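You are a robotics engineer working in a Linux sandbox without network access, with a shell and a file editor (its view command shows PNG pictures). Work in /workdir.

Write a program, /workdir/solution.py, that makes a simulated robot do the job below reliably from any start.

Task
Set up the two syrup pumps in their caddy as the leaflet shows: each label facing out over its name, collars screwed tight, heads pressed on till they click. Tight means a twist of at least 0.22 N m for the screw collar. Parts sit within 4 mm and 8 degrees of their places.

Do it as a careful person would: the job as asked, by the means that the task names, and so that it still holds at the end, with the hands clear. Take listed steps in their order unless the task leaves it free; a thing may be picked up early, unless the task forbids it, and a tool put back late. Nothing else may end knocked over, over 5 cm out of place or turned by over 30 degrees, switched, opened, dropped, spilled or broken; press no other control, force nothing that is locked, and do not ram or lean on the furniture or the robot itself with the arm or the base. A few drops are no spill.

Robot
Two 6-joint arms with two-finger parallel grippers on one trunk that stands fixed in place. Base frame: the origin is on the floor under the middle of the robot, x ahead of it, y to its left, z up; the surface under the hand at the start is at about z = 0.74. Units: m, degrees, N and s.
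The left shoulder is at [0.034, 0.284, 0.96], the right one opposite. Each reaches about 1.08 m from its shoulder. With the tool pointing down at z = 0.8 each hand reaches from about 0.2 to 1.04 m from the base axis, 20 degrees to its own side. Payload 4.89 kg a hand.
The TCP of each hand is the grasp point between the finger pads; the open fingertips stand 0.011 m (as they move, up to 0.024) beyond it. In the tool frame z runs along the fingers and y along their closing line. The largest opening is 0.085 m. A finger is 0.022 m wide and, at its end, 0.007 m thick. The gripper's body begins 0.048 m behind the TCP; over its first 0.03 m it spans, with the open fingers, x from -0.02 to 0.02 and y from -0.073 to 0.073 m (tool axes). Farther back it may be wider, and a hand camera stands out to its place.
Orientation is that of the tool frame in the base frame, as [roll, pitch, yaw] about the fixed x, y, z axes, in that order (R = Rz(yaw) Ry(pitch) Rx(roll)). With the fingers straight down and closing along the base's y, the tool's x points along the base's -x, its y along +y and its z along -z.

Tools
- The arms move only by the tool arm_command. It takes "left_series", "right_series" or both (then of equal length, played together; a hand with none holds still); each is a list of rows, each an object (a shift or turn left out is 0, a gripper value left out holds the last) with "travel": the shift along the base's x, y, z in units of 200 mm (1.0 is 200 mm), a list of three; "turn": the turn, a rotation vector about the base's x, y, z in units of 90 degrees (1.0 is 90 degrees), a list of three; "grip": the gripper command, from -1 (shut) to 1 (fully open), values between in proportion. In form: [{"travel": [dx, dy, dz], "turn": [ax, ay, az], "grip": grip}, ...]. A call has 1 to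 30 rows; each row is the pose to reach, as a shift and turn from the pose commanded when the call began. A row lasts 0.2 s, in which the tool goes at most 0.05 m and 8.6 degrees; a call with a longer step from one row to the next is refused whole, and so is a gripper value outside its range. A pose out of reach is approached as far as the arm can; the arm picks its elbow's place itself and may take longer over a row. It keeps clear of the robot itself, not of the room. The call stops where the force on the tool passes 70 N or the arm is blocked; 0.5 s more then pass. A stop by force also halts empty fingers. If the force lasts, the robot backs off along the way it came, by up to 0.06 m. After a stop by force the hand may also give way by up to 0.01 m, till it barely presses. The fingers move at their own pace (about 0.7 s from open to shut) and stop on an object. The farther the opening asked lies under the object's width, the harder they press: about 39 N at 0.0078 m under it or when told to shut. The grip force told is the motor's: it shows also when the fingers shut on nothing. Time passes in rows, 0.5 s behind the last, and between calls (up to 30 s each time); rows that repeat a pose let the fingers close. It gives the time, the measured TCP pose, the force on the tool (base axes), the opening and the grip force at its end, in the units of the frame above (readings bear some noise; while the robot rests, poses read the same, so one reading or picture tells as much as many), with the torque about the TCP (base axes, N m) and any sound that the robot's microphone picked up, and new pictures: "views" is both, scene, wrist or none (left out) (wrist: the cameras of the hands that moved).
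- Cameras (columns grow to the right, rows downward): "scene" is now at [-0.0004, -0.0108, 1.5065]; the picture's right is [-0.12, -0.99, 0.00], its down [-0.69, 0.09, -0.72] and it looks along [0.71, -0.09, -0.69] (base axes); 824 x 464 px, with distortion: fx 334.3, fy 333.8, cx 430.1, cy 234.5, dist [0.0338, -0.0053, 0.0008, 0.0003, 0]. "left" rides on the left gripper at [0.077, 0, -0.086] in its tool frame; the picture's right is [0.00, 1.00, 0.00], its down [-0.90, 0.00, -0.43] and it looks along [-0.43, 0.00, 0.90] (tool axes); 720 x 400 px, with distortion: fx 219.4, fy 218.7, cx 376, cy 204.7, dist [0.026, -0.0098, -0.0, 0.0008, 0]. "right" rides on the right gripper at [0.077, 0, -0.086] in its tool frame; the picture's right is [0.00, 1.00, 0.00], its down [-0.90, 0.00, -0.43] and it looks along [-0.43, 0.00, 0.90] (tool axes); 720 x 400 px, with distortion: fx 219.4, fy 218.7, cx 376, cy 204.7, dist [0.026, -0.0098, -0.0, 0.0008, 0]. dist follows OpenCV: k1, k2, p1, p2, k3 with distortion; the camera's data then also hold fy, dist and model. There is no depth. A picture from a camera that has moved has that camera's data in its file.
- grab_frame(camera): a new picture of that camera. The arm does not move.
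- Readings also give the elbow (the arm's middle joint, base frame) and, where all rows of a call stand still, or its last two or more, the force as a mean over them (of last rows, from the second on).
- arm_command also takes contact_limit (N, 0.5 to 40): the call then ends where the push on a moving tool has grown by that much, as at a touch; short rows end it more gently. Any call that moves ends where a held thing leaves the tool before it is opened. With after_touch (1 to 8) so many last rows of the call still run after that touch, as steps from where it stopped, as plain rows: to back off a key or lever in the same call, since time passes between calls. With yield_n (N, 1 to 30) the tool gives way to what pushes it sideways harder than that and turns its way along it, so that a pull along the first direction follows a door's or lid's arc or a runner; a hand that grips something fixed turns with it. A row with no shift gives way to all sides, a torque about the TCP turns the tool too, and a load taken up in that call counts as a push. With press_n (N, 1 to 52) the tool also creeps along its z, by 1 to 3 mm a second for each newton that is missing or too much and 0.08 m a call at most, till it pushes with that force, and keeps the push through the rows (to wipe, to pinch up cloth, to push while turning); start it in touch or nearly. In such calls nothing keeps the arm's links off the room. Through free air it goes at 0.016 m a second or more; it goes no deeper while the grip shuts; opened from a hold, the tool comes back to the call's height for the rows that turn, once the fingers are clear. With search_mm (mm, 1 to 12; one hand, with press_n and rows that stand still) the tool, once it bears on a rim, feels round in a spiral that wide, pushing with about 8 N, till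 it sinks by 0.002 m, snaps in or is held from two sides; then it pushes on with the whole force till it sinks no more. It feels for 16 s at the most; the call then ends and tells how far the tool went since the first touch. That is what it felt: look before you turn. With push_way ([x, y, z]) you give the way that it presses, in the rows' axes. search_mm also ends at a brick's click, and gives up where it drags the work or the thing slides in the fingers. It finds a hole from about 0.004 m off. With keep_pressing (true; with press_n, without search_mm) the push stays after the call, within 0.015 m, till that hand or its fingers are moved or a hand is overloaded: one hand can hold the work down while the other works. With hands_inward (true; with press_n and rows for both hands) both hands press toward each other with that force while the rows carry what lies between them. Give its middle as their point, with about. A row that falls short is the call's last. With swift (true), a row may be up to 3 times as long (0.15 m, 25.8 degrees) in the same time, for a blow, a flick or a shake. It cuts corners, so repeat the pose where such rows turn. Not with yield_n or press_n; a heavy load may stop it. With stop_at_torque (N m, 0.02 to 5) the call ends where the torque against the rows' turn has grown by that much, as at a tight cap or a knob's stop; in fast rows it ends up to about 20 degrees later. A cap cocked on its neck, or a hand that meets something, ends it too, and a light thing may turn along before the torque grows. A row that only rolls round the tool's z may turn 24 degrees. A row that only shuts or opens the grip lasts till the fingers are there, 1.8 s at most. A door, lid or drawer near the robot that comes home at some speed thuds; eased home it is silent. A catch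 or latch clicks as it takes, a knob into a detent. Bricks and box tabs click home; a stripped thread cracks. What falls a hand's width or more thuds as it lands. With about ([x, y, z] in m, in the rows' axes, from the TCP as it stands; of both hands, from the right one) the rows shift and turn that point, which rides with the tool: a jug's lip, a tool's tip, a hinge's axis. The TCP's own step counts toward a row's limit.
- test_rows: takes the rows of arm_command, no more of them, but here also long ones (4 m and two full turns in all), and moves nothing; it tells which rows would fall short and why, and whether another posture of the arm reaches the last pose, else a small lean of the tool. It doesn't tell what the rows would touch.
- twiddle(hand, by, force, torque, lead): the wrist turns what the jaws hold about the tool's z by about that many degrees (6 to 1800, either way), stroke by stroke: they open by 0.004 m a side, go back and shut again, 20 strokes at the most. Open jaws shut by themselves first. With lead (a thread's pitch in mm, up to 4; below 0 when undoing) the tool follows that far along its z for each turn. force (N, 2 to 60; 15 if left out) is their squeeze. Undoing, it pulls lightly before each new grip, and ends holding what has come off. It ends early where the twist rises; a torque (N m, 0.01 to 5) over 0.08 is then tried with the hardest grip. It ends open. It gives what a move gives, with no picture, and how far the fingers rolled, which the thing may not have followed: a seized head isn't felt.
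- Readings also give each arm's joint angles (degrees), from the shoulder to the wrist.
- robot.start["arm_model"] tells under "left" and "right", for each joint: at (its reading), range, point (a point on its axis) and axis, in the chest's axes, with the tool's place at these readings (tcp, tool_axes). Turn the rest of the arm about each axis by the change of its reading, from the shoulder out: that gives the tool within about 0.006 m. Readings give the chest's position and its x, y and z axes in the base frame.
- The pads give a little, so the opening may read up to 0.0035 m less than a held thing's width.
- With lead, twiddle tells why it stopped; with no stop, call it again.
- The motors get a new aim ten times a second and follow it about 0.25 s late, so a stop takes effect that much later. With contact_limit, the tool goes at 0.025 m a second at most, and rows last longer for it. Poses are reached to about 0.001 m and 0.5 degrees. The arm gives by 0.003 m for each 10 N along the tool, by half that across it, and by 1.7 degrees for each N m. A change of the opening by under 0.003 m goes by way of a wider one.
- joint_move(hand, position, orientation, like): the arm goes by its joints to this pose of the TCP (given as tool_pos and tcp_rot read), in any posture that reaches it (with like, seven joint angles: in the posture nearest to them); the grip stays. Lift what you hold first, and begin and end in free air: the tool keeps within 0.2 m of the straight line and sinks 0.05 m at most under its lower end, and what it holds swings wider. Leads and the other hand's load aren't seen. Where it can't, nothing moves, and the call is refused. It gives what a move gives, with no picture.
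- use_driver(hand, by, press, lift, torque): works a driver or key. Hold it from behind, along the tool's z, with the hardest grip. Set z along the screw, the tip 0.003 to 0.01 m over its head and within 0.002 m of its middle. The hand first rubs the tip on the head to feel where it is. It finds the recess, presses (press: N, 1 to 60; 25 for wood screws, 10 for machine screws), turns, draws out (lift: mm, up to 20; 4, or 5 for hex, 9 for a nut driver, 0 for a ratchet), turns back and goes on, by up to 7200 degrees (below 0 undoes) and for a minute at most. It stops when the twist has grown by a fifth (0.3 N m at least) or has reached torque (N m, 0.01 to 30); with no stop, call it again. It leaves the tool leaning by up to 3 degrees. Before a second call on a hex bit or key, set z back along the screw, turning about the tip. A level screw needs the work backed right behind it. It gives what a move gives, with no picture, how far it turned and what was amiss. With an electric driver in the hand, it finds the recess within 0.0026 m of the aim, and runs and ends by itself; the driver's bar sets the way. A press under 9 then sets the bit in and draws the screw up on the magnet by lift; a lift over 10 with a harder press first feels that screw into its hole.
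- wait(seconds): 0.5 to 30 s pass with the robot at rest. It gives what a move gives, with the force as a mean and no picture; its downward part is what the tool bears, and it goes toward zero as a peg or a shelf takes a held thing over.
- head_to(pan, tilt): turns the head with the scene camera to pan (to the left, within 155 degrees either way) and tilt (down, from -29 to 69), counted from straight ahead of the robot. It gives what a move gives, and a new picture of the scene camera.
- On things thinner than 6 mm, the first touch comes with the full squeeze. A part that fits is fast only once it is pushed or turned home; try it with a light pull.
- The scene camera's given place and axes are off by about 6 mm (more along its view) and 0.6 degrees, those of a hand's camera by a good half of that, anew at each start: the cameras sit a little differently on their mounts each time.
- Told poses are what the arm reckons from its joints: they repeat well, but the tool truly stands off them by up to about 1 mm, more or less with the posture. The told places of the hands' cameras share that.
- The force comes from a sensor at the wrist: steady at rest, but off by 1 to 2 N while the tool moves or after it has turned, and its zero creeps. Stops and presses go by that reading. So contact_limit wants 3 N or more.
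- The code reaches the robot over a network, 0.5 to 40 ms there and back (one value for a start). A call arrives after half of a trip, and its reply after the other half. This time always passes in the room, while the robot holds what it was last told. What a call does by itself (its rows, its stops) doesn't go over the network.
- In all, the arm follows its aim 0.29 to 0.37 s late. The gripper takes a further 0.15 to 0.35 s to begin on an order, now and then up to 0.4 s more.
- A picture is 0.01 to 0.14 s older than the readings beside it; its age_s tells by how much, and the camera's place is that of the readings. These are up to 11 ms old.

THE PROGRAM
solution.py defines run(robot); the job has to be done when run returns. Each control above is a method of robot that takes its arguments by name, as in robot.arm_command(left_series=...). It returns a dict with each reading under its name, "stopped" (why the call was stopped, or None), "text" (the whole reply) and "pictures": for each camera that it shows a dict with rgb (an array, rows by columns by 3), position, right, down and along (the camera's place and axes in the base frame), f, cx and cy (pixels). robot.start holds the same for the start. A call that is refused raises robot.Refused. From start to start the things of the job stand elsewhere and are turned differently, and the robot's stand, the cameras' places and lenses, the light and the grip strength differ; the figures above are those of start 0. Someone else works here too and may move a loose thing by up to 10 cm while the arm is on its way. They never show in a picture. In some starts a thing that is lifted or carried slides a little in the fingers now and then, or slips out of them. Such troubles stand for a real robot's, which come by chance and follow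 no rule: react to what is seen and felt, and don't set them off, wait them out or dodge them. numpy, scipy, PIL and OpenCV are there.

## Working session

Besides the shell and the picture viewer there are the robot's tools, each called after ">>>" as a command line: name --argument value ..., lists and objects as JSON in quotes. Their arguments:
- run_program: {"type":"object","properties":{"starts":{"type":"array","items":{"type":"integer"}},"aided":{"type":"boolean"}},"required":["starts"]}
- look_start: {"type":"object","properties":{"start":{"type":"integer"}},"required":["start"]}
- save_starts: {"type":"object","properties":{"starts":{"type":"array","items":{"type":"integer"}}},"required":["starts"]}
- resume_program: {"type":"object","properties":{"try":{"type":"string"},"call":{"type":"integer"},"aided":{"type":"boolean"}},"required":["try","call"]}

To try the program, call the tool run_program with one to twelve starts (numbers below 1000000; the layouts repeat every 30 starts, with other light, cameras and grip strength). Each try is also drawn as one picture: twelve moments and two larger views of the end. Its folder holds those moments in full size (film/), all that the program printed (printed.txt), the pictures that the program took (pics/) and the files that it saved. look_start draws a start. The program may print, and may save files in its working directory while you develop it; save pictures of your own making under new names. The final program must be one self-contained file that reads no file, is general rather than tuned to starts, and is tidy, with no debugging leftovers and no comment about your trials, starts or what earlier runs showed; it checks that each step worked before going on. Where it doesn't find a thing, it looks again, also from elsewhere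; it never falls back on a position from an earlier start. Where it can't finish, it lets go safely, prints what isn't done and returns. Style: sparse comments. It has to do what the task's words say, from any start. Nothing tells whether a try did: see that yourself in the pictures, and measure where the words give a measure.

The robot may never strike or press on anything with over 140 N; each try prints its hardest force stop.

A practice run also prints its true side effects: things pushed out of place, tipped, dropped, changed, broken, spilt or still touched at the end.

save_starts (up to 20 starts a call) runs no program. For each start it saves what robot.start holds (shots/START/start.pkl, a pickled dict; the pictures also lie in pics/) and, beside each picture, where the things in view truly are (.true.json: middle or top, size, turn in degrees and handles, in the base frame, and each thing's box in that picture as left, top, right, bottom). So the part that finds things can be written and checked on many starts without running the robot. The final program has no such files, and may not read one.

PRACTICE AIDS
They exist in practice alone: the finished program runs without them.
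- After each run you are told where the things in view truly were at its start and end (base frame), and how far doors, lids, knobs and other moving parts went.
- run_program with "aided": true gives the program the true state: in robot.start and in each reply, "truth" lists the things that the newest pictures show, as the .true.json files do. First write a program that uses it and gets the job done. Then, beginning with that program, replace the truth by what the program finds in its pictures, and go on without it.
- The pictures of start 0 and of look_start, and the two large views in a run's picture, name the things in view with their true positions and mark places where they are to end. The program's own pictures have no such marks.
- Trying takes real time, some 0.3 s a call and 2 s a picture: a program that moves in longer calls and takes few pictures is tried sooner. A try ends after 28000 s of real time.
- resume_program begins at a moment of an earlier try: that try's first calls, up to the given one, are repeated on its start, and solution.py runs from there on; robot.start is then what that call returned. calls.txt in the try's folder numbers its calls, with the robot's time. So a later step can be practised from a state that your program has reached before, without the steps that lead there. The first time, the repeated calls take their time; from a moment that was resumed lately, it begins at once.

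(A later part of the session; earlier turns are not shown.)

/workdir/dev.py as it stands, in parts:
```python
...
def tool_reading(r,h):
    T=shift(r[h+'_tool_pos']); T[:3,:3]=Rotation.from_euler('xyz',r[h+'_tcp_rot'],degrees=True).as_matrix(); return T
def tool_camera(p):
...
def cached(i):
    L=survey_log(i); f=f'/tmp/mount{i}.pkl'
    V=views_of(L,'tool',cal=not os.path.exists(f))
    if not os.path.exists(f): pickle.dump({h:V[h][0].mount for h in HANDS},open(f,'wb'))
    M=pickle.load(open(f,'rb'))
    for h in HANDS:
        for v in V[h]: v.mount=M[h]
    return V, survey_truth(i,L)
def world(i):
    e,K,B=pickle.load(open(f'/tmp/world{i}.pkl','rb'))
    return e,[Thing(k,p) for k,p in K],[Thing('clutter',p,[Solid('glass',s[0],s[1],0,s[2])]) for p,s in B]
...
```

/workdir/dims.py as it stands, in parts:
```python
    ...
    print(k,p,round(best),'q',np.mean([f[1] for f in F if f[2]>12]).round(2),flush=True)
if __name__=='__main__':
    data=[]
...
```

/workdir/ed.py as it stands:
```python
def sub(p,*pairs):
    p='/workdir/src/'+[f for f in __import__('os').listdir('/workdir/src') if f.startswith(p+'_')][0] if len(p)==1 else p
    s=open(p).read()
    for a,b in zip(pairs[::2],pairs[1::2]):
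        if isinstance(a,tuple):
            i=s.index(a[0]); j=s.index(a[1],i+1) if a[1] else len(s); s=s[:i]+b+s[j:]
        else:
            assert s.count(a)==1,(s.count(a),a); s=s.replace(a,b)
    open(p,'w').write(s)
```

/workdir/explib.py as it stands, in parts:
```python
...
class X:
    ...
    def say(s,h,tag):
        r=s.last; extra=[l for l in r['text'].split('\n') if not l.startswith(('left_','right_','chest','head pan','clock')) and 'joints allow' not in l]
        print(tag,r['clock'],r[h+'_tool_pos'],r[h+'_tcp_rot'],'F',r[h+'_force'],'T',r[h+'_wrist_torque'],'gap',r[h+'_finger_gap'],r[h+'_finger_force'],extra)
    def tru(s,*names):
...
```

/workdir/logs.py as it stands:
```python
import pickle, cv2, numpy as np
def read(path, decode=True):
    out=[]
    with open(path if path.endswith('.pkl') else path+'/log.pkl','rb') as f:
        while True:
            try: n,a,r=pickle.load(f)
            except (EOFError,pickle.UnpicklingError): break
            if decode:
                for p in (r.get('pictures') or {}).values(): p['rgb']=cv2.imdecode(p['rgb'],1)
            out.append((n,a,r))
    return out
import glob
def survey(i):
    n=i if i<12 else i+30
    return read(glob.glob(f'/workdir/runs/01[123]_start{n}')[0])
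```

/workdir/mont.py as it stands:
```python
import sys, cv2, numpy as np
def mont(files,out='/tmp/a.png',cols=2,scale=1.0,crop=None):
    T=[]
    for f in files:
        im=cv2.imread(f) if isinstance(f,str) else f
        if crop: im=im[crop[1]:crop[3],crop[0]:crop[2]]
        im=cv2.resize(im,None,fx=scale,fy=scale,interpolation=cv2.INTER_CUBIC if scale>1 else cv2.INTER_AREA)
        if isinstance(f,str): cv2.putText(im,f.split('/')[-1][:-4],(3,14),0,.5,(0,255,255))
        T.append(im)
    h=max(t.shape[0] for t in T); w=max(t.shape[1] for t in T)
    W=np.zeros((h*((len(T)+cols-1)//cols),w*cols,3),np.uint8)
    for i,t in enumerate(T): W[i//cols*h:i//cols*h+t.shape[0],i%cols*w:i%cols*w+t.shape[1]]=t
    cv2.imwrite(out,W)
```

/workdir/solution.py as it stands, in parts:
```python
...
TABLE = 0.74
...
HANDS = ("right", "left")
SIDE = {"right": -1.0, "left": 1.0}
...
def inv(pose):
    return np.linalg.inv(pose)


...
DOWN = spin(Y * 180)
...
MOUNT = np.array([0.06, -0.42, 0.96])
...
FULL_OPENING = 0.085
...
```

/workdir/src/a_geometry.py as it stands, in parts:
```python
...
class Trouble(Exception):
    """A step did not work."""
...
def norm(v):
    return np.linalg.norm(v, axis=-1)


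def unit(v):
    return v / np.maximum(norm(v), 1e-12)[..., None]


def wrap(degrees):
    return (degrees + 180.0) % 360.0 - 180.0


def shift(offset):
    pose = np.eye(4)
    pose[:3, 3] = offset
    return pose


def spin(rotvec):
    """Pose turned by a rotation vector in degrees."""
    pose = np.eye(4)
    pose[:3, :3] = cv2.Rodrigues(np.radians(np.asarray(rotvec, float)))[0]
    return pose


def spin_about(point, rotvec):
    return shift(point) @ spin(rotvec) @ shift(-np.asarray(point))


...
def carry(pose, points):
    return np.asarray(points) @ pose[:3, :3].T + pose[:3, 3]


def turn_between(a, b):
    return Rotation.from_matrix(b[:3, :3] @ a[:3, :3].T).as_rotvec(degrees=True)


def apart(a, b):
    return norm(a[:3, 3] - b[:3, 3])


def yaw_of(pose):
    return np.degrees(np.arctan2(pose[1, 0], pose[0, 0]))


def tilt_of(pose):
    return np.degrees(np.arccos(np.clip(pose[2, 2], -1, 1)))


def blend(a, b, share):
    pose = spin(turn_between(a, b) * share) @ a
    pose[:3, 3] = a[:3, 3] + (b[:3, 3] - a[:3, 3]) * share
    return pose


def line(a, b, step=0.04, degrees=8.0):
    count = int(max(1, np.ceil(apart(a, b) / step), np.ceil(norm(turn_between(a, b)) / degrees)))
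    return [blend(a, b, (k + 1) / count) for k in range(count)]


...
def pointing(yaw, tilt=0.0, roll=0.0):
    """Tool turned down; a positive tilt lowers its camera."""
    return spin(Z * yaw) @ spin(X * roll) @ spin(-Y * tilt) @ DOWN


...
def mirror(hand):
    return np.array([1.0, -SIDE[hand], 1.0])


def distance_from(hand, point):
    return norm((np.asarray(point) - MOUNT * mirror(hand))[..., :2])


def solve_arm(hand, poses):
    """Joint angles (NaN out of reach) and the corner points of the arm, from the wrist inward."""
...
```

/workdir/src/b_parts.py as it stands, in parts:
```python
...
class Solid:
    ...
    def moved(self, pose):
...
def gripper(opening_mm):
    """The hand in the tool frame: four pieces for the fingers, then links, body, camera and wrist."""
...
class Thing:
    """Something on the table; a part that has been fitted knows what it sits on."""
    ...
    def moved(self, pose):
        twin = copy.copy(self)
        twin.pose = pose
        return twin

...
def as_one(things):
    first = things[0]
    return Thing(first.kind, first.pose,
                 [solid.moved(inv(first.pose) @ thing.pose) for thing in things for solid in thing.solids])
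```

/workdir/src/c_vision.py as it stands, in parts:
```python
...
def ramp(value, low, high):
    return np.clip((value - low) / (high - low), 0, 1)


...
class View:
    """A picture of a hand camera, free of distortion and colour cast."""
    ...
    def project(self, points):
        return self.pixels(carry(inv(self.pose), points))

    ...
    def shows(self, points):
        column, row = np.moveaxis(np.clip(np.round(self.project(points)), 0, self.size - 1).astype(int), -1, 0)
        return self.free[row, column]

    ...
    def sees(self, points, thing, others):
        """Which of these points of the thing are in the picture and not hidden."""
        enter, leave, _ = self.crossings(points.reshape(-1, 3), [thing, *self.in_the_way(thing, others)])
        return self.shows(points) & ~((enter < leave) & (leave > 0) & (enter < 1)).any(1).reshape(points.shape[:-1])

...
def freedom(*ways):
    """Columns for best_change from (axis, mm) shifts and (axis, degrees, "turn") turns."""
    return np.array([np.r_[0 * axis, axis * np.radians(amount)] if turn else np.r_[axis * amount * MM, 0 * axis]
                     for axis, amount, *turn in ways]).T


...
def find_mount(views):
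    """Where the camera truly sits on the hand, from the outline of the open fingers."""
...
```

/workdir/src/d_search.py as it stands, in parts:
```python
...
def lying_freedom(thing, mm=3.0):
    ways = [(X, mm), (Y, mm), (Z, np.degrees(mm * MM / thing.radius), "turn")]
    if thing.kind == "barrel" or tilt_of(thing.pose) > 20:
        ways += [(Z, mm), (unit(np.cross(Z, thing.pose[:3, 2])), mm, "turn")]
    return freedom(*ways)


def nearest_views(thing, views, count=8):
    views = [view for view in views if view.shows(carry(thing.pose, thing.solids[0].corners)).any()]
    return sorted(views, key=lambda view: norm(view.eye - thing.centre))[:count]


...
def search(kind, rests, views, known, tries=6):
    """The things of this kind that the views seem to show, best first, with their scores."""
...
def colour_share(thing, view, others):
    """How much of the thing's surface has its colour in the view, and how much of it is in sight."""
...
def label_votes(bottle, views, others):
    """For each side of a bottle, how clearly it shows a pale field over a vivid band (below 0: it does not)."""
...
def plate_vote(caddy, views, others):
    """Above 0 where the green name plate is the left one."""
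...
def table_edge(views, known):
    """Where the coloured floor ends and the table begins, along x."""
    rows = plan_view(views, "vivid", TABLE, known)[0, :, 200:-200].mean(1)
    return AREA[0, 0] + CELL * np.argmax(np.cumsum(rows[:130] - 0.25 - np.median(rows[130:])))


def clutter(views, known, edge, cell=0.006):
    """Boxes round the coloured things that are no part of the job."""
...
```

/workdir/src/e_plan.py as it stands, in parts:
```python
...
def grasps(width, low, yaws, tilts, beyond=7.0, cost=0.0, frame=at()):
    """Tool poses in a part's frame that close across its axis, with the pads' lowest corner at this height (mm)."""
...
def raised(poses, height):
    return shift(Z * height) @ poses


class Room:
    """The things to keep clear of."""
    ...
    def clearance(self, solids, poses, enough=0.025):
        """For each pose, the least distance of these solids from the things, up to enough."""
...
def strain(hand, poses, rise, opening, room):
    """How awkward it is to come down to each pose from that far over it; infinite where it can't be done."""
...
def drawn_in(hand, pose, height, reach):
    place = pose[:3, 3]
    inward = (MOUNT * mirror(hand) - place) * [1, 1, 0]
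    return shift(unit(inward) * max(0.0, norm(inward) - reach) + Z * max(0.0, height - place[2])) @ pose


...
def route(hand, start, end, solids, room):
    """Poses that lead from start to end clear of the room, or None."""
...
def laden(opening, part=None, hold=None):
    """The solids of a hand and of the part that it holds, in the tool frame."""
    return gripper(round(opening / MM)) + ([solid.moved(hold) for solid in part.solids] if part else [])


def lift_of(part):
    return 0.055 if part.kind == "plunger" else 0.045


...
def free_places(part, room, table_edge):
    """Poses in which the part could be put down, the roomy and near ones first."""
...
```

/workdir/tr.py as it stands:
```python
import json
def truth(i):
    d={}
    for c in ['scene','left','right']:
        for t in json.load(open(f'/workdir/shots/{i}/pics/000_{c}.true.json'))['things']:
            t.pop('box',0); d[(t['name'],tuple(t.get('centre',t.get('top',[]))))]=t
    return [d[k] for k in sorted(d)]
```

```bash
cd /workdir && export OMP_NUM_THREADS=1 OPENBLAS_NUM_THREADS=1 && cat runs/008_start0/printed.txt | cut -c1-260 | head -70; grep -h -i "twid" runs/00[678]_start0/printed.txt | cut -c1-400 | head
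```

```text
above 210.6 [0.8927, -0.0904, 0.9678] [179.8, 4.2, -160.0] F [0.4, -0.4, 0.1] T [0.07, 0.06, -0.02] gap 0.0299 39.4 []
STOP stopped in row 6 (right hand): the force on the tool changed by as much as was asked; the commanded pose now lies on the row's line, as far along as the tool got
d1 212.6 [0.8922, -0.0916, 0.9534] [-179.7, 2.3, -160.0] F [0.5, 0.4, 0.0] T [-0.03, 0.05, 0.0] gap 0.0299 39.0 ["stopped in row 6 (right hand): the force on the tool changed by as much as was asked; the commanded pose now lies on the row's line, as far along 
   TRUE pump plunger [0.732, 0.15, 0.792] -78.0 0 [0.746, 0.838]
   TRUE pump plunger [0.894, -0.091, 0.886] -92.0 1 [0.84, 0.932]
   TRUE pump head [0.914, -0.084, 0.939] 110.0 2 [0.925, 0.952]
   TRUE pump head [0.85, -0.258, 0.752] 175.0 0 [0.74, 0.764]
press 213.5 [0.8921, -0.0916, 0.9532] [-179.7, 2.5, -160.0] F [0.3, 0.6, 3.7] T [-0.06, 0.04, 0.01] gap 0.0299 38.6 []
press 214.3 [0.8921, -0.0915, 0.953] [-179.7, 2.5, -160.0] F [0.3, 1.0, 4.8] T [-0.09, 0.04, 0.0] gap 0.0299 39.2 []
press 215.2 [0.8924, -0.0913, 0.952] [-179.7, 2.6, -160.0] F [-0.1, 0.6, 7.3] T [-0.03, 0.01, 0.0] gap 0.0299 39.2 []
press 216.0 [0.8927, -0.0911, 0.9513] [-179.6, 2.7, -160.0] F [0.1, 0.7, 8.7] T [-0.07, 0.02, 0.0] gap 0.0299 39.3 []
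press 216.8 [0.8927, -0.0911, 0.9489] [-179.6, 2.6, -160.0] F [0.2, 0.5, 7.5] T [-0.05, 0.05, 0.01] gap 0.0299 39.1 []
press 217.7 [0.893, -0.0908, 0.9472] [-179.6, 2.6, -160.0] F [0.2, 0.0, 9.3] T [0.02, 0.02, 0.01] gap 0.0299 39.1 ['heard: snap']
press 218.5 [0.8929, -0.0912, 0.947] [-179.6, 2.8, -160.0] F [0.9, 0.4, 14.9] T [0.0, 0.14, 0.0] gap 0.0299 38.9 []
press 219.4 [0.893, -0.091, 0.9469] [-179.6, 2.8, -160.0] F [0.5, 0.3, 16.2] T [0.0, 0.09, 0.0] gap 0.0299 38.8 []
press 220.2 [0.8932, -0.0908, 0.9468] [-179.6, 2.9, -160.0] F [0.7, 0.4, 20.3] T [-0.04, 0.15, 0.0] gap 0.0299 38.8 []
press 221.0 [0.8929, -0.091, 0.9468] [-179.6, 3.0, -160.0] F [0.6, 0.2, 19.1] T [0.0, 0.15, 0.0] gap 0.0299 39.3 []
press 221.9 [0.893, -0.091, 0.9467] [-179.6, 3.2, -160.0] F [0.7, 0.1, 24.0] T [0.08, 0.01, 0.0] gap 0.0299 38.6 []
press 222.7 [0.8929, -0.0908, 0.9464] [-179.6, 3.2, -160.0] F [1.0, 0.7, 27.8] T [-0.07, 0.12, -0.01] gap 0.0299 38.8 []
press 223.6 [0.8926, -0.0911, 0.9458] [-179.6, 3.4, -160.0] F [0.7, 1.2, 29.6] T [-0.04, 0.05, -0.01] gap 0.0299 38.7 []
press 224.5 [0.8931, -0.0911, 0.9445] [-179.6, 3.4, -160.0] F [0.4, 0.7, 30.3] T [-0.01, -0.02, 0.0] gap 0.0299 38.9 []
   TRUE pump plunger [0.732, 0.15, 0.792] -78.0 0 [0.746, 0.838]
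   TRUE pump plunger [0.894, -0.091, 0.886] -92.0 0 [0.84, 0.932]
   TRUE pump head [0.915, -0.083, 0.932] 110.0 2 [0.919, 0.945]
   TRUE pump head [0.85, -0.258, 0.752] 175.0 0 [0.74, 0.764]
up 225.3 [0.8925, -0.0915, 0.9445] [-179.7, 2.9, -160.0] F [0.1, 0.7, 13.4] T [0.03, -0.07, 0.0] gap 0.0299 39.5 []
grip 227.6 [0.8927, -0.0915, 0.9439] [-179.7, 2.9, -160.0] F [0.6, -0.2, 0.0] T [0.04, 0.1, 0.0] gap 0.0499 0.0 []
   TRUE pump plunger [0.732, 0.15, 0.792] -78.0 0 [0.746, 0.838]
   TRUE pump plunger [0.895, -0.091, 0.886] -92.0 0 [0.84, 0.932]
   TRUE pump head [0.916, -0.083, 0.932] 110.0 0 [0.919, 0.944]
   TRUE pump head [0.85, -0.258, 0.752] 175.0 0 [0.74, 0.764]
twiddle 121.7 [0.8936, -0.0915, 0.9004] [179.6, 0.0, -179.8] F [-0.1, 0.5, -0.5] T [-0.07, -0.01, -0.01] gap 0.058 0.1 ['fingers rolled: 360.0', 'strokes: 4']
twiddle 152.8 [0.8945, -0.0912, 0.8985] [179.4, -0.3, -179.8] F [-0.7, 0.6, 0.1] T [-0.09, -0.1, 0.0] gap 0.058 0.1 ['fingers rolled: 360.0', 'strokes: 4']
twiddle 184.0 [0.8949, -0.0916, 0.8967] [178.8, -0.7, -179.4] F [-0.1, 0.3, 0.7] T [-0.03, -0.01, 0.0] gap 0.058 0.0 ['fingers rolled: 360.0', 'strokes: 4']
twiddle 197.8 [0.8952, -0.0916, 0.8969] [179.4, -0.9, 158.1] F [-1.7, 1.0, -0.2] T [-0.16, -0.24, 0.04] gap 0.0585 0.1 ['fingers rolled: 19.0', 'strokes: 2', 'stopped: the twist at the wrist rose to the torque asked for']
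```

```bash
cd /workdir && export OMP_NUM_THREADS=1 OPENBLAS_NUM_THREADS=1 && python - <<'E'
from ed import sub
sub('d',('def colour_share(','def label_votes('),'',
'''COUNTS = {"plunger": 2, "collar": 2, "head": 2, "barrel": 2}
''','''COUNTS = {"plunger": 2, "collar": 2, "head": 2, "barrel": 2}
# The share of its outline that a thing in plain sight usually shows.
USUAL = {"leaflet": 0.4, "stand": 0.65, "caddy": 0.62, "lime": 0.38, "mango": 0.42, "catcher": 0.62, "plunger": 0.7,
         "collar": 0.58, "head": 0.7, "barrel": 0.42}
''',
'''            results.append((np.sqrt(score * quality) * seen / (seen + 5), thing, score, quality, seen))
''','''            if quality > 0.55 * USUAL[kind]:
                results.append((np.sqrt(score * quality) * seen / (seen + 5) / USUAL[kind], thing))
''')
sub('e','(30, 60, -60, 75, -75))','(30, 60, -60, -75))',
('    for seat, easy in ((POCKETS','    moving = '),'''    for seat, easy, limit in [(TRAY, 0.895, 0.91)] + [(pocket, 0.89, 0.95) for pocket in POCKETS.values()]:
        distance = np.min([distance_from(hand, (poses @ seat)[:, :3, 3]) for hand in HANDS], 0)
        costs += 2 * np.maximum(distance - easy, 0) + (distance > limit)
''')
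E
cat > src/f_arm.py <<'E'


# ---------------------------------------------------------------- moving

class Astray(Trouble):
    """Things are not where they were thought to be."""

    def __init__(self, reason, *things):
        super().__init__(reason)
        self.things = things


class Arm:
    """One arm: the pose last commanded, the newest readings and what its hand holds."""

    def __init__(self, robot, hand):
        self.robot, self.hand, self.reply = robot, hand, robot.start
        self.aim, self.mount = self.pose, CAMERA
        self.parking = shift([0.42, 0.57 * SIDE[hand], 1.1]) @ DOWN
        self.part = self.hold = self.width = None
        self.sounds = ""

    def reading(self, name):
        return np.array(self.reply[f"{self.hand}_{name}"], float)

    @property
    def pose(self):
        turn = Rotation.from_euler("xyz", self.reading("tcp_rot"), degrees=True)
        return shift(self.reading("tool_pos")) @ spin(turn.as_rotvec(degrees=True))

    @property
    def opening(self):
        return float(np.clip(self.reading("finger_gap"), 0, FULL_OPENING))

    @property
    def held(self):
        return self.part and self.part.moved(self.pose @ self.hold)

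    def row(self, pose, opening):
        row = {"travel": ((pose[:3, 3] - self.aim[:3, 3]) / 0.2).tolist(),
               "turn": (turn_between(self.aim, pose) / 90).tolist()}
        if opening is not None:
            row["grip"] = float(np.clip(2 * opening / FULL_OPENING - 1, -1, 1))
        return row

    def play(self, poses, openings=(), **options):
        """Goes through the poses, the first of them with these openings. True where a limit asked for ended it."""
        steps = list(itertools.zip_longest(poses, openings))
        for first in range(0, len(steps), 22):
            some = steps[first:first + 22]
            way = [self.aim] + [pose for pose, _ in some]
            self.reply = self.robot.arm_command(**{f"{self.hand}_series": [self.row(*step) for step in some]}, **options)
            stop = self.reply["stopped"]
            self.sounds += str(self.reply.get("heard") or "")
            self.follow(way, stop)
            if self.part and self.opening < self.width - 0.005:
                part, self.part = self.held, None
                raise Astray(f"the {part.kind} slipped out of the fingers", part)
            if stop and "asked" not in stop:
                raise Trouble(stop)
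            if stop:
                return True
        return False

    def follow(self, way, stop):
        """Keeps track of the commanded pose, which the rows count from."""
        now = self.pose
        self.aim = way[-1]
        if stop and "on the row's line" in stop:
            self.aim = min((pose for a, b in zip(way, way[1:]) for pose in line(a, b, 0.0002, 0.2)),
                           key=lambda pose: np.hypot(apart(pose, now), norm(turn_between(pose, now)) * MM))
        elif stop:
            self.aim = now
        if apart(self.aim, now) > 0.015 or norm(turn_between(self.aim, now)) > 4:
            self.aim = now

    def move(self, pose, step=0.02, degrees=6.0):
        self.play(line(self.aim, pose, step, degrees))

    def feel(self, pose, step, force=4.0):
        """Goes straight to the pose; True where it touched something on the way."""
        return self.play(line(self.aim, pose, step), contact_limit=force)

    def grip(self, opening):
        self.play([self.aim] * 2, [opening])

    def look(self):
        """A picture from the hand, which has to be in free air."""
        self.play([self.aim], views="wrist")
        self.aim = blend(self.aim, self.pose, 0.3)
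        return self.view()

    def view(self):
        return View(self.reply["pictures"][self.hand], self.pose, self.mount, self.opening, self.held)

    def take(self, part, grasp):
        """Shuts the fingers on the part; False where they find nothing of its width."""
        self.grip(0)
        if abs(self.opening - grasp.width) > 0.004:
            return False
        # The pads centre and square the part along their closing line only.
        error = inv(self.pose) @ part.pose @ grasp.pose
        self.hold = shift(error[:3, 3] * [1, 0, 1]) @ spin(turn_between(at(), error) * Y) @ inv(grasp.pose)
        self.part, self.width = part, self.opening
        return True

    def let_go(self):
        part, self.part = self.held, None
        self.grip(self.width + SLACK)
        return part

    def twist(self, point):
        """Torque on the hand about the upright axis through the point."""
        return (self.reading("wrist_torque") + np.cross(self.pose[:3, 3] - point, self.reading("force")))[2]
E
cat > src/g_table.py <<'E'


# ---------------------------------------------------------------- keeping track of the table

# Poses for an overview: x, y toward the hand's own side, yaw and outward lean.
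SURVEY = ((0.56, 0.33, 0, 0), (0.56, 0.09, 0, 0), (0.66, 0.02, 75, 0), (0.82, 0.05, 0, 8),
          (0.88, 0.10, 150, 24), (0.90, 0.36, 90, 18), (0.80, 0.34, 0, 4))


def leaning(hand, place, yaw, lean):
    outward = unit((place - MOUNT * mirror(hand)) * [1, 1, 0])
    return shift(place) @ spin(np.cross(outward, Z) * lean) @ pointing(yaw)


class Table:
    """Where the things are, and the arms that look at them. One arm works at a time; the other is parked."""

    def __init__(self, robot):
        self.arms = {hand: Arm(robot, hand) for hand in HANDS}
        self.arm = self.arms["left"]
        self.things, self.lost, self.clutter = [], [], []
        self.edge, self.pockets = AREA[0, 0], POCKETS

    def one(self, kind):
        return next(thing for thing in self.things if thing.kind == kind)

    def others(self, *things):
        return [thing for thing in self.things if thing not in things]

    def loose(self, *kinds):
        return [thing for thing in self.things if thing.kind in (kinds or FITTINGS) and not thing.support]

    def load(self, thing):
        """All that has been fitted onto a thing."""
        return [each for part in self.things if part.support is thing for each in (part, *self.load(part))]

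    def room(self, hand, *without):
        idle = [Thing("hand", arm.parking, gripper(85)[-3:]) for arm in self.arms.values() if arm.hand != hand]
        return Room(self.others(*without) + self.clutter + idle)

    def rooms(self, *without):
        return {hand: self.room(hand, *without) for hand in HANDS}

    def travel(self, hand, pose, opening=None):
        if self.arm.hand != hand:
            self.park()
        arm = self.arm = self.arms[hand]
        path = route(hand, arm.aim, pose, laden(max(arm.opening, opening or 0), arm.part, arm.hold), self.room(hand))
        if not path:
            raise Trouble(f"the {hand} hand has no clear way")
        arm.play(path, [opening])

    def park(self):
        self.travel(self.arm.hand, self.arm.parking)

    def survey(self):
        views = []
        for hand in sorted(HANDS, key=lambda hand: hand != self.arm.hand)[:1 if self.arm.part else 2]:
            for x, y, yaw, lean in SURVEY:
                with contextlib.suppress(NoWay):
                    self.travel(hand, leaning(hand, np.array([x, y * SIDE[hand], 1.01]), -SIDE[hand] * yaw, lean))
                    views.append(self.arm.look())
        return views

    def look_from(self, point, heading, distance=0.13):
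        """A picture of the point from that side of it, in a list that is empty where no camera gets there."""
        eye = np.r_[(point + spin(Z * heading)[:3, 0] * distance)[:2], 1.08]
        options = []
        for arm in [self.arm] if self.arm.part else self.arms.values():
            poses = np.array([leaning(arm.hand, eye, yaw, lean) @ shift(-CAMERA[:3, 3])
                              for yaw in range(0, 360, 20) for lean in (0, 15, 30)])
            sight = unit((inv(poses @ CAMERA) @ np.r_[point, 1])[:, :3])
            costs = (strain(arm.hand, poses, 0, arm.opening, self.room(arm.hand)) + 0.7 * (arm is not self.arm)
                     + 3 * ramp(np.abs(sight[:, 0]), 0.2, 0.8) ** 2 + 3 * ramp(np.abs(sight[:, 1] + 0.2), 0.1, 0.45) ** 2)
            options += [(cost, arm.hand, pose) for cost, pose in zip(costs, poses) if cost < 3]
        for _, hand, pose in sorted(options, key=lambda option: option[0])[:5]:
            with contextlib.suppress(NoWay):
                self.travel(hand, pose)
                return [self.arm.look()]
        return []

    def look_round(self, point):
        return [view for heading in (180, 90, 0, 270) for view in self.look_from(point, heading, 0.09)]

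    def explore(self):
        """Finds everything from the start."""
        views = {hand: [arm.view()] for hand, arm in self.arms.items()}
        self.park()
        self.arm = self.arms["right"]
        for view in self.survey():
            views[min(HANDS, key=lambda hand: distance_from(hand, view.tool[:3, 3]))].append(view)
        for hand, arm in self.arms.items():
            arm.mount = find_mount(views[hand])
            for view in views[hand]:
                view.mount = arm.mount
        views = views["right"] + views["left"]
        for kind in RESTS:
            count = COUNTS.get(kind, 1)
            found = [thing for score, thing in search(kind, RESTS[kind][:1], views, self.things, 4 * count) if score > 0.5]
            self.things += found[:count]
            self.lost += [Thing(kind, None) for _ in range(count - len(found))]
        self.edge = table_edge(views, self.things)
        self.clutter = clutter(views, self.things, self.edge)
        for thing in self.things:
            self.read(thing, views)

    def read(self, thing, views):
        """Finds the label of a bottle or the names on the caddy."""
        views, others = list(views), self.others(thing)
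        if thing.kind == "caddy" and not self.load(thing):
            for aside in (0, 50, -50):
                if abs(plate_vote(thing, views, others)) < 0.15:
                    views += self.look_from(thing.centre, yaw_of(thing.pose) - 90 + aside)
            self.pockets = dict(zip(POCKETS, list(POCKETS.values())[::-1 if plate_vote(thing, views, others) < -0.05 else 1]))
        if thing.kind in POCKETS:
            votes = label_votes(thing, views, others)
            for side in np.argsort(-votes):
                if votes.max() < 0.15 and np.sort(votes)[-2] > -0.3:
                    views += self.look_from(thing.centre, yaw_of(thing.pose) - 90 + 90 * side)
                    votes = label_votes(thing, views, others)
            thing.pose = thing.pose @ spin(Z * 90 * votes.argmax())

    def look(self):
        """A picture from where the hand is, which has to show the things nearby in their places."""
        view, missing = self.arm.look(), []
        for thing in self.things:
            if thing.support or thing.kind == "leaflet" or thing.doubts > 1 or norm(view.eye - thing.centre) > 0.33:
                continue
            others = self.others(thing)
            points = carry(thing.pose, np.concatenate([solid.skin for solid in thing.outlined]))
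            if view.sees(points + unit(view.eye - points) * MM, thing, others).mean() > 0.3:
                _, quality, seen = fit(thing, [view], others, lying_freedom(thing, 2), 6)
                missing += [thing] * bool(seen > 10 and quality < 0.3 * USUAL[thing.kind])
        if missing:
            raise Astray(f"the {missing[0].kind} is not where it was", *missing)
        return view

    def refit(self, things, views, ways, reach=10):
        """Corrects the poses of things that move as one."""
        first = things[0]
        group, quality, seen = fit(as_one(things), views, self.others(*things), ways, reach)
        if quality < 0.45 * min(USUAL[thing.kind] for thing in things):
            raise Astray(f"the {first.kind} does not show where it should be", *things)
        change = group.pose @ inv(first.pose)
        for thing in {*things, *self.load(first)}:
            thing.pose = change @ thing.pose

    def lose(self, thing):
        while thing.support:
            thing = thing.support
        if thing not in self.lost:
            self.lost.append(thing)

    def find_lost(self):
        """Looks for what has gone astray: round its last place first, then all over the table."""
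        while self.lost:
            thing = self.lost[0]
            views = [] if thing.pose is None else self.look_round(np.r_[thing.centre[:2], TABLE])
            found = views and self.spot(thing, views, 0.16)
            if not found:
                views += self.survey()
                found = self.spot(thing, views, np.inf)
            if not found:
                raise Trouble(f"the {thing.kind} is nowhere to be seen")
            if thing.pose is not None:
                thing.doubts += norm(found.centre - thing.centre) < 0.004
                for part in self.load(thing):
                    part.pose = found.pose @ inv(thing.pose) @ part.pose
            thing.pose = found.pose
            self.things = self.others(thing) + [self.lost.pop(0)]
            self.clutter = [box for box in self.clutter if thing.distance(box.centre) > 0]
            self.read(thing, views)

    def spot(self, thing, views, radius):
        known = self.others(*self.lost, *self.load(thing))
        for score, found in search(thing.kind, RESTS[thing.kind], views, known):
            if score > 0.5 and (thing.pose is None or norm((found.centre - thing.centre)[:2]) < radius):
                return found
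        return None
E
cat > src/h_job.py <<'E'


# ---------------------------------------------------------------- the job

STEPS = ([("catcher", "caddy")] + [(bottle, "caddy") for bottle in POCKETS]
         + list(itertools.product(("barrel", "plunger", "collar", "head"), POCKETS)))
TAPS = [spin(Z * angle)[:3, 0] * size for size, angles in ((1, (0, 180, 60, 240, 120, 300)),
                                                             (1.75, (30, 210, 90, 270, 150, 330))) for angle in angles]
PITCH, THREAD, TIGHT = 0.003, 0.009, 0.36
SNAP = 0.0065


class Job(Table):

    def fitted(self, kind, support):
        return next((part for part in self.things
                     if part.kind == kind and part.support and part.support.kind == support), None)

    def open_steps(self):
        return [step for step in STEPS if not (self.fitted(*step) and self.fitted(*step).home)]

    def guides(self, support):
        """The things that show where the next part goes."""
        support = self.one(support)
        return [support] if support.kind == "caddy" else self.load(support) or [support]

    def seat(self, kind, support):
        """The pose of a part once it is home."""
        caddy = self.one("caddy")
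        if support == "caddy":
            return caddy.pose @ self.pockets.get(kind, TRAY)
        turn = wrap(yaw_of(self.one(support).pose) - yaw_of(caddy.pose)) / 2
        seat = caddy.pose @ self.pockets[support] @ at(z=FITTINGS[kind].height) @ spin(Z * turn)
        seat[:2, 3] = self.guides(support)[-1].pose[:2, 3]
        return seat

    def seats(self, kind, support):
        return [self.seat(kind, support) @ spin(Z * turn) for turn in FITTINGS[kind].turns]

    def plan(self, part, support, pose=None):
        rooms = self.rooms(part)
        return plan_move(part if pose is None else part.moved(pose), self.seats(part.kind, support),
                         rise_of(part), GRASPS[part.kind], rooms)

    def in_the_way(self, thing, poses, margin):
        """Loose parts that the thing would meet in these poses."""
        return [part for part in self.loose()
                if part is not thing and Room([part]).clearance(thing.solids, np.array(poses)).min() < margin]

    def grasp(self, part, move):
        opening, lift = move.grasp.width + SLACK, lift_of(part)
        near = raised(part.pose @ move.grasp.pose, lift)
        views = []
        for reach in (2, 0.94, 0.88, 0.82):
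            with contextlib.suppress(NoWay):
                self.travel(move.hand, drawn_in(move.hand, near, max(0.93, near[2, 3] + 0.04), reach), opening)
                views.append(self.look())
                self.refit([part], views, lying_freedom(part))
                break
        self.travel(move.hand, raised(part.pose @ move.grasp.pose, lift), opening)
        self.refit([part], [self.look()], lying_freedom(part, 2))
        arm, tool = self.arm, part.pose @ move.grasp.pose
        arm.move(raised(tool, lift - 0.005))
        touched = arm.feel(tool, 0.004) and apart(arm.pose, tool) > 0.003
        if touched or not arm.take(part, move.grasp):
            arm.grip(opening)
            arm.move(raised(tool, lift))
            raise Astray(f"the fingers missed the {part.kind}", part)
        self.things.remove(part)

    def pick(self, part, move):
        self.grasp(part, move)
        self.arm.move(raised(self.arm.aim, lift_of(part)), 0.012)
        self.check_hold(self.arm.look())

    def check_hold(self, view):
        """Finds how the part sits in the fingers, where it may have slid."""
        arm = self.arm
        held, view = arm.held, copy.copy(view)
        view.held = None
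        x, y, z = arm.pose[:3, :3].T
        firm, firm_quality, _ = fit(held, [view], self.things, freedom((X, 1), (Y, 1), (Z, 1, "turn")), 5)
        slid, slid_quality, _ = fit(held, [view], self.things,
                                    freedom((x, 4), (y, 1), (z, 4), (y, 5, "turn"), (held.pose[:3, 2], 3, "turn")), 14)
        arm.hold = inv(arm.pose) @ (slid if slid_quality > 1.15 * firm_quality + 0.02 else firm).pose

    def release(self, lift):
        part = self.arm.let_go()
        self.things.append(part)
        self.arm.move(raised(self.arm.aim, lift), 0.015)
        return part

    def carry_over(self, goals, rise):
        """Brings the held part over the easiest of these poses and gives its number."""
        arm = self.arm
        tools = np.array(goals) @ inv(arm.hold)
        costs = strain(arm.hand, tools, rise, arm.width + SLACK, self.room(arm.hand))
        costs += [0.0005 * norm(turn_between(arm.aim, tool)) for tool in tools]
        for k in np.argsort(costs)[:min(8, np.isfinite(costs).sum())]:
            with contextlib.suppress(NoWay):
                self.travel(arm.hand, raised(tools[k], rise))
                return k
        raise NoWay(f"the {arm.part.kind} can't be brought there as it is held")

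    def put_down(self, places=None):
        arm = self.arm
        if places is None:
            places = [pose for place in free_places(arm.held, self.room(arm.hand), self.edge)[:100]
                      for pose in alike(arm.part, place)]
        place = places[self.carry_over(places, 0.04)]
        self.check_hold(self.look())
        tool = place @ inv(arm.hold)
        arm.move(raised(tool, 0.012))
        arm.feel(raised(tool, -0.001), 0.002)
        part = self.release(0.04)
        part.pose = place
        self.refit([part], [self.look()], lying_freedom(part))

    def set_aside(self, part, support=None, keep_free=()):
        """Puts a part down in the open; with a support, so that it can be fitted from there. False where it can't."""
        if self.uncover(part):
            return True
        options, rooms = GRASPS[part.kind] + SPARE_GRASPS.get(part.kind, []), self.rooms(part)
        moves = []
        for place in free_places(part, Room(self.others(part) + self.clutter + list(keep_free)), self.edge)[:40]:
            onward = self.plan(part, support, place) if support else Move(0, None, None, None)
            move = onward and plan_move(part, alike(part, place), 0.04, options, rooms)
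            if move:
                moves.append((move.cost + onward.cost, move))
            if len(moves) > 7:
                break
        if moves:
            move = min(moves, key=lambda each: each[0])[1]
            self.pick(part, move)
            self.put_down([move.goal])
        return bool(moves)

    def uncover(self, thing):
        """Takes off a part that lies on the thing, if there is one."""
        over = [part for part in self.in_the_way(thing, [raised(thing.pose, h) for h in (0.008, 0.02)], -0.002)
                if part.kind == "barrel" and part.centre[2] > thing.pose[2, 3]]
        return any(self.set_aside(part) for part in over if thing.kind != "barrel" or part.centre[2] > thing.centre[2])

    def draw_caddy_near(self):
        """Slides the caddy within easy reach; False while there is more to do."""
        caddy = self.one("caddy")
        goal = caddy_place(caddy, self.others(caddy, *self.loose(), *self.load(caddy)) + self.clutter, self.loose(),
                           self.caddy_drawn)
        if goal is None:
            return True
        for part in self.in_the_way(caddy, [caddy.pose, blend(caddy.pose, goal, 0.5), goal], 0.006):
            if self.set_aside(part, keep_free=[caddy.moved(goal)]):
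                return False
        load = self.load(caddy)
        move = plan_move(caddy, [goal], lift_of(caddy), GRASPS["caddy"], self.rooms(caddy))
        if move:
            self.grasp(caddy, move)
            self.things.append(caddy)
            self.arm.part = None
            self.arm.move(goal @ inv(caddy.pose) @ self.arm.aim, 0.005, 2)
            for thing in load + [caddy]:
                thing.pose = goal @ inv(caddy.pose) @ thing.pose
            self.arm.let_go()
            self.arm.move(raised(self.arm.aim, lift_of(caddy)))
            self.caddy_drawn = True
            self.refit([caddy], [self.arm.look()], lying_freedom(caddy, 4), 14)
        self.caddy_drawn = True
        return True

    def fetch(self, kind, support):
        """Picks up a part so that it can be fitted, or else makes that easier."""
        parts = self.loose(kind)
        seat = self.seat(kind, support)
        for part in self.in_the_way(parts[0], [seat, raised(seat, 0.02)], 0.002):
            if self.set_aside(part):
                return
        plans = [(move, part) for part in parts if (move := self.plan(part, support))]
        if plans:
            move, part = min(plans, key=lambda plan: plan[0].cost)
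            if not self.uncover(part):
                self.pick(part, move)
        elif not any(self.set_aside(part, support) for part in parts):
            crowd = sorted(((norm(other.centre - part.centre), other) for part in parts for other in self.loose()
                            if other not in parts), key=lambda each: each[0])
            if not any(self.set_aside(other) for distance, other in crowd if distance < 0.15):
                raise Trouble(f"no hand can bring the {kind} to its place")

    def lower(self, rest, depth, play):
        """Lowers the held part to its rest, tapping round where it meets a rim. False where it does not get there."""
        arm = self.arm
        tool = rest @ inv(arm.hold)
        arm.move(raised(tool, depth + 0.003))
        level, centre, taps = np.inf, np.zeros(3), [np.zeros(3)]
        while taps:
            offset = centre + taps.pop(0) * play
            if level < np.inf:
                arm.play([raised(arm.aim, 0.003), shift(offset) @ raised(tool, level + 0.003)])
            arm.feel(shift(offset) @ raised(tool, -0.002), 0.002)
            height = arm.pose[2, 3] - tool[2, 3]
            if height < 0.0025:
                return True
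            if height < level - 0.0025:
                level, centre, taps = height, offset, list(TAPS)
        return False

    def insert(self, kind, support):
        arm = self.arm
        rise = rise_of(arm.part)
        number = self.carry_over(self.seats(kind, support), rise)
        for _ in range(2):
            view = self.look()
            self.check_hold(view)
            view.held = arm.held
            guides = self.guides(support)
            self.refit(guides, [view], lying_freedom(guides[0]) if support == "caddy" else freedom((X, 2), (Y, 2)))
            rest = raised(self.seats(kind, support)[number], {"collar": THREAD, "head": SNAP}.get(kind, 0))
            arm.sounds = ""
            if self.lower(rest, FITTINGS[kind].depth * MM, 0.002 if support == "caddy" else 0.0012):
                break
            arm.move(raised(self.seats(kind, support)[number] @ inv(arm.hold), rise), 0.01)
        else:
            raise NoWay(f"the {kind} does not go in")
        if kind == "head":
            self.press()
        part = self.arm.let_go()
        part.pose, part.support, part.home = self.seat(kind, support), self.one(support), True
        self.things.append(part)
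        if kind == "collar":
            self.screw(part)
        arm.move(raised(arm.aim, 0.035), 0.015)
        self.refit([part], [arm.look()], freedom((X, 1.5), (Y, 1.5), (Z, 3, "turn")))

    def press(self):
        arm = self.arm
        for _ in range(8):
            if "snap" in arm.sounds or "click" in arm.sounds:
                return
            arm.move(raised(arm.aim, -0.0015))
        raise Trouble("the head does not click")

    def stroke_range(self, collar):
        """How far the hand can turn back and on about the collar, in degrees."""
        arm = self.arm
        limits = []
        for angles in (np.arange(10, 121, 10), -np.arange(10, 121, 10)):
            poses = np.array([spin_about(collar.centre, Z * angle) @ raised(arm.aim, -THREAD) for angle in angles])
            costs = strain(arm.hand, poses, THREAD, arm.width + SLACK, self.room(arm.hand, collar))
            limits.append(10 * np.argmin(np.r_[costs < 2, False]))
        return np.array(limits) * [1, -1] * min(1, 120 / max(sum(limits), 1))

    def screw(self, collar):
        arm = self.arm
        axis = (arm.aim @ arm.hold)[:3, 3]
        base, (back, on) = arm.aim, self.stroke_range(collar)
        wide, light = arm.width + 0.008, arm.width - 0.0025
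        angle = turned = 0.0

        def pose_at(angle, turned):
            return raised(spin_about(axis, Z * angle) @ base, -min(turned / 360 * PITCH, THREAD))

        def regrip(squeeze):
            way = [pose_at(a, turned) for a in np.linspace(angle, back, 2 + int(abs(back - angle) / 20))]
            arm.play(way + way[-1:] * 3, [wide] * (len(way) + 1) + [squeeze], swift=True)

        stopped = False
        while not stopped and turned < 1800:
            regrip(light)
            steps = np.linspace(0, back - on, 2 + int((back - on) / 8))[1:]
            stopped = arm.play([pose_at(back - step, turned + step) for step in steps], stop_at_torque=0.15)
            angle = turn_between(base, arm.aim)[2]
            turned += back - angle
        regrip(0)
        slack = arm.twist(axis)
        for step in np.arange(1.5, 30, 1.5):
            arm.play([pose_at(back - step, turned)] * 3)
            if arm.twist(axis) - slack > TIGHT:
                break
        arm.grip(wide)

    def advance(self, kind, support):
        """Does the next bit of work on a step."""
        self.find_lost()
        if not self.arm.part and self.draw_caddy_near():
            self.fetch(kind, support)
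        if self.arm.part:
            try:
                if self.arm.part.kind != kind:
                    raise NoWay("another part comes first")
                self.insert(kind, support)
            except NoWay:
                self.put_down()

    def work(self):
        self.caddy_drawn = False
        self.explore()
        tries = collections.Counter()
        while steps := self.open_steps():
            tries[steps[0]] += 1
            if tries[steps[0]] > 8:
                break
            try:
                self.advance(*steps[0])
            except Trouble as trouble:
                print(trouble)
                for thing in getattr(trouble, "things", ()):
                    self.lose(thing)
        self.park()


def run(robot):
    job = Job(robot)
    job.work()
    for kind, support in job.open_steps():
        print(f"not done: {kind} on {support}")
E
python - <<'E'
from ed import sub
sub('a','import copy\n','import contextlib\nimport copy\n','''    """A step did not work."""
''','''    """A step did not work."""


class NoWay(Trouble):
    """The arm has no way to do a move, and has not begun it."""
''')
sub('g','raise Trouble(f"the {hand} hand has no clear way")','raise NoWay(f"the {hand} hand has no clear way")')
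sub('b','''        self.support = None
''','''        self.support, self.home, self.doubts = None, False, 0
        self.outlined = [solid for solid in self.solids if solid.colour not in ("glass", "syrup")]
''')
sub('c','''    solids = [solid for solid in thing.solids if solid.colour not in ("glass", "syrup")]
    colours''','''    solids = thing.outlined
    colours''')
sub('e','''def plan_move(''','''def rise_of(part):
    return FITTINGS[part.kind].depth * MM + 0.02


def alike(part, pose):
    """The poses in which the part looks the same as in this one."""
    return [pose @ spin(Z * turn) for turn in FITTINGS[part.kind].turns]


def plan_move(''',
'def caddy_place(caddy, fixed, loose):','def caddy_place(caddy, fixed, loose, content):',
'costs += 2 * np.maximum(distance - easy, 0) + (distance > limit)','costs += 2 * np.maximum(distance - easy, 0) * (not content) + (distance > limit + 0.005 * content)',
'''    for hand, room in rooms.items():
        poses = np.array([grasp.pose for grasp in options])
        opening = options[0].width + SLACK
''','''    for (hand, room), width in itertools.product(rooms.items(), {grasp.width for grasp in choices}):
        options, opening = [grasp for grasp in choices if grasp.width == width], width + SLACK
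        poses = np.array([grasp.pose for grasp in options])
''','def plan_move(part, goals, rise, options, rooms):','def plan_move(part, goals, rise, choices, rooms):',
('    "barrel": [grasp for low in (93','    "catcher": [grasp for x'),'''    "barrel": [grasp for width, low in ((21, 93), (21, 76), (21, 123), (7.6, 40), (7.6, 20))
               for grasp in grasps(width, low, ALL_ROUND, (90, -90, 70, -70, 110, -110, 130, -130), min(7, width / 2),
                                   cost=abs(low - 90) / 30 - 1.5)],
''','"catcher": Fitting(0, 40, (0, 180))','"catcher": Fitting(0, 37, (0, 180))','"head": Fitting(172, 12, [0])','"head": Fitting(172, 8, [0])')
E
cat > sim.py <<'E'
"""Decision logic on a kinematic stand-in."""
from dev import *
class Fake:
    def __init__(s):
        s.p={h:shift([.42,.57*SIDE[h],1.1])@DOWN for h in HANDS}; s.g={h:.085 for h in HANDS}; s.t=0; s.start=s.rep(); s.bad=0
    def rep(s):
        r=dict(stopped=None,heard='snap')
        for h in HANDS: r.update({h+'_tool_pos':s.p[h][:3,3],h+'_tcp_rot':Rotation.from_matrix(s.p[h][:3,:3]).as_euler('xyz',degrees=True),h+'_finger_gap':s.g[h],h+'_force':[0,0,0],h+'_wrist_torque':[0,0,s.t]})
        return r
    def arm_command(s,**k):
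        for h in HANDS:
            p0=s.p[h]
            for r in k.get(h+'_series',[]):
                q=spin(np.array(r['turn'])*90)@p0; q[:3,3]=p0[:3,3]+np.array(r['travel'])*.2; m=3 if k.get('swift') else 1
                assert apart(q,s.p[h])<=.05*m and norm(turn_between(q,s.p[h]))<=8.6*m,(apart(q,s.p[h]),norm(turn_between(q,s.p[h])))
                if np.isnan(solve_arm(h,q)[0]).any():
                    f=sys._getframe(2); f=f.f_back if f.f_code.co_name in('move','feel') else f; s.out.append('UNREACH:'+f.f_code.co_name) if not s.out or 'UNR' not in s.out[-1] else 0
                s.p[h]=q; s.t+=.2
                if 'grip' in r: s.g[h]=(r['grip']+1)*.0425 if r['grip']>-1 else s.w
        s.t+=.5; return s.rep()
Arm.look=lambda s: type('V',(),{})()
class Sim(Job):
    def explore(s): s.edge,s.things,s.clutter=s.world
    def look(s): return s.arm.look()
    def refit(s,*a): pass
    def check_hold(s,v): pass
    def verify(s,*a): pass
    def inspect(s,*a): return True
    def grasp(s,part,move):
        R=s.arm.robot; R.w=move.grasp.width; R.out.append(f'{part.kind[:3]}:{move.hand[0]}{move.cost:.1f}'+(f'/{180-tilt_of(move.grasp.pose):.0f}' if tilt_of(move.grasp.pose)<179 else '')); super().grasp(part,move)
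    def put_down(s,*a): s.arm.robot.out.append('DOWN' if a else 'DOWN?'); super().put_down(*a)
def go(i,seed=None):
    R=Fake(); R.out=[]; J=Sim(R); J.world=W=world(i); t0=time.time()
    if seed is not None:
        rng=np.random.default_rng(seed*100+i)
        for t in W[1]:
            if t.kind in FITTINGS and t.kind!='plunger' and rng.random()<.5:
                for _ in range(20):
                    P=shift(spin(Z*rng.uniform(0,360))[:3,0]*rng.uniform(.03,.1))@spin_about(t.centre,Z*rng.uniform(-30,30))@t.pose; c=t.moved(P).centre
                    if Room([o for o in W[1] if o is not t]+W[2]).clearance(t.solids,P[None])[0]>.01 and c[0]>W[0]+.04 and min(distance_from(h,c) for h in HANDS)<1.0: t.pose=P; break
    c0=next(t for t in W[1] if t.kind=='caddy').pose
    Job.work.__globals__['print']=lambda *a: R.out.append('['+str(a[0])+']')
    try: J.work()
    except Trouble as e: R.out.append('CRASH '+str(e))
    c1=J.one('caddy').pose
    return J,R,f'{i:2d} '+('FAIL ' if J.open_steps() else '')+(f'DRAG{apart(c0,c1)*1000:.0f}/{turn_between(c0,c1)[2]:.0f} ' if c0 is not c1 else '')+' '.join(k for k,_ in itertools.groupby(R.out))+f' {R.t:.0f}s cpu{time.time()-t0:.0f}'
if __name__=='__main__':
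    for i in map(int,sys.argv[1:]): print(go(i)[2],flush=True)
E
timeout 550 python sim.py $(seq 0 14) 2>&1 | cut -c1-330 & timeout 550 python sim.py $(seq 15 29) 2>&1 | cut -c1-330; wait
```

```text
15 DRAG44/-25 cad:l0.3/15 cat:l1.5 lim:r0.3/15 DOWN lim:l0.3/15 man:r0.8/30 bar:l2.6/90 DOWN bar:l0.4/45 bar:l1.6/90 DOWN bar:r0.4/45 plu:l0.4/15 col:l1.1/15 hea:l0.5/30 hea:r0.3/15 570s cpu28
16 cat:r1.6 lim:r0.3/15 man:r0.0 bar:l4.9/75 bar:l1.5/110 DOWN bar:l0.4/45 plu:r0.5/15 plu:r0.3 col:r1.0 col:r0.2 hea:r0.3/15 hea:r0.1 511s cpu16
 0 DRAG30/0 bar:r0.4/90 DOWN cad:r0.1 cat:r3.7 lim:r0.8/30 man:r0.3/15 bar:r0.5/45 bar:r0.9/45 plu:r0.4/15 col:r1.1/15 hea:r0.3/15 hea:r0.4/15 512s cpu20
 1 cat:r1.4/15 DOWN cat:r1.6 lim:r0.1 man:l0.1 bar:r0.4/45 bar:r0.6/90 DOWN bar:r0.4/45 plu:l0.3 col:r0.2 col:l1.1/15 hea:l0.0 hea:r0.6/30 536s cpu22
 2 bar:r0.2/90 DOWN cat:r1.6 lim:r0.0 man:r0.6/30 bar:l0.4/45 bar:l-0.1/70 DOWN bar:l0.4/45 plu:l0.3 plu:l0.5/15 col:r0.2 col:r1.1/15 hea:r0.1 hea:r0.0 DOWN hea:l0.3/15 550s cpu30
 3 DRAG15/-25 cad:l0.0 cat:l1.5 lim:r0.3/15 man:r0.3 bar:l0.8/90 DOWN bar:l0.4/45 bar:l0.1/70 DOWN bar:l0.4/45 plu:l0.5/15 plu:l0.3 col:l1.1/15 col:r0.9 hea:r0.3/15 546s cpu20
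 4 DRAG44/0 cad:l0.0 cat:l1.5 lim:r0.1 man:r0.1 DOWN man:l0.0 bar:l0.4/45 bar:l0.9/90 DOWN bar:l0.4/45 plu:l0.3 col:r0.3 col:r1.1/15 hea:l0.1 hea:r0.6/30 563s cpu20
 5 cat:r1.6 lim:r0.0 man:r0.3 bar:l-0.1/70 DOWN bar:l0.4/45 bar:l1.9/90 DOWN bar:l0.4/45 plu:r0.3 plu:r0.4/15 col:r0.2 col:r0.6 hea:r0.0 hea:r0.3/15 508s cpu15
 6 FAIL cat:r1.6 lim:r0.0 man:r0.0 bar:r0.4/45 plu:r2.0/45 DOWN [no hand can bring the barrel to its place] 121s cpu98
 7 cat:r1.5 lim:r0.1 man:r0.1 bar:l0.4/45 bar:l4.5/75 plu:l0.3 col:r0.2 col:l1.0 hea:r0.0 hea:r0.1 507s cpu10
 8 cat:l1.5 lim:l0.0 man:r0.6/30 bar:l0.4/45 bar:l3.2/75 plu:l0.3 plu:l0.4/15 col:l0.2 col:l1.1/15 hea:r0.4/15 hea:r0.1 DOWN hea:l0.3/15 507s cpu10
```

```bash
cd /workdir && export OMP_NUM_THREADS=1 OPENBLAS_NUM_THREADS=1 && cat > u9.py <<'E'
from dev import *
ims=[]
for i,k in ((6,'barrel'),(27,'barrel'),(9,'barrel'),(17,'head'),(17,'lime')):
    e,K,B=world(i); V,T=cached(i); W=V['right']+V['left']
    for p in [t for t in K if t.kind==k]:
        res=[]
        for extra in (B,[]):
            R=Room([t for t in K if t is not p and t.kind not in('lime','mango','catcher')]+extra); G=GRASPS[k]+SPARE_GRASPS.get(k,[])
            for w in sorted({g.width for g in G}):
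                res.append(min(strain(h,p.pose@np.array([g.pose for g in G if g.width==w]),.045,w+SLACK,R).min() for h in HANDS))
        print(i,k,p.centre,np.array(res),[(round(b.solids[0].half[2]*2000),round(Room([b]).clearance(p.solids,p.pose[None],.06)[0]*1000)) for b in B if Room([b]).clearance(p.solids,p.pose[None],.06)[0]<.05])
        if min(res[:len(res)//2])>2:
            for v in nearest_views(p,W,2):
                im=v.rgb[...,::-1].copy()
                for b in B+[t for t in K if t.kind=='leaflet']:
                  if norm(b.centre-p.centre)<.11 or b.kind=='leaflet':
                    for s in b.solids:
                        for u in v.project(carry(b.pose,s.edges[:,0])): cv2.circle(im,tuple(np.clip(u,-9,999).astype(int).tolist()),0,(0,255,0))
                ims.append(im)
mont(ims,cols=2)
E
rm -f /tmp/a.png; python u9.py
```

```text
6 barrel [0.71 0.22 0.75] [inf inf  0.  0.] [(55, 50), (65, 44), (125, 20), (65, 21), (125, 20), (125, 39)]
6 barrel [ 0.56 -0.14  0.75] [0. 0. 0. 0.] []
27 barrel [0.67 0.31 0.75] [1.37  inf 0.   0.  ] [(55, 36), (125, 15), (125, 33), (115, 20), (125, 32), (95, 46), (95, 49)]
27 barrel [0.91 0.05 0.75] [0.5  0.16 0.5  0.16] []
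9 barrel [0.98 0.11 0.75] [0.98 0.22 0.98 0.22] []
9 barrel [0.82 0.26 0.75] [0.08 0.12 0.   0.  ] [(115, 46), (55, 50)]
17 head [ 0.66 -0.34  0.75] [0. 0.] []
17 head [ 1.08 -0.2   0.75] [inf inf] []
17 lime [ 0.79 -0.39  0.81] [0. 0.] [(125, 18), (95, 16), (125, 23)]
```

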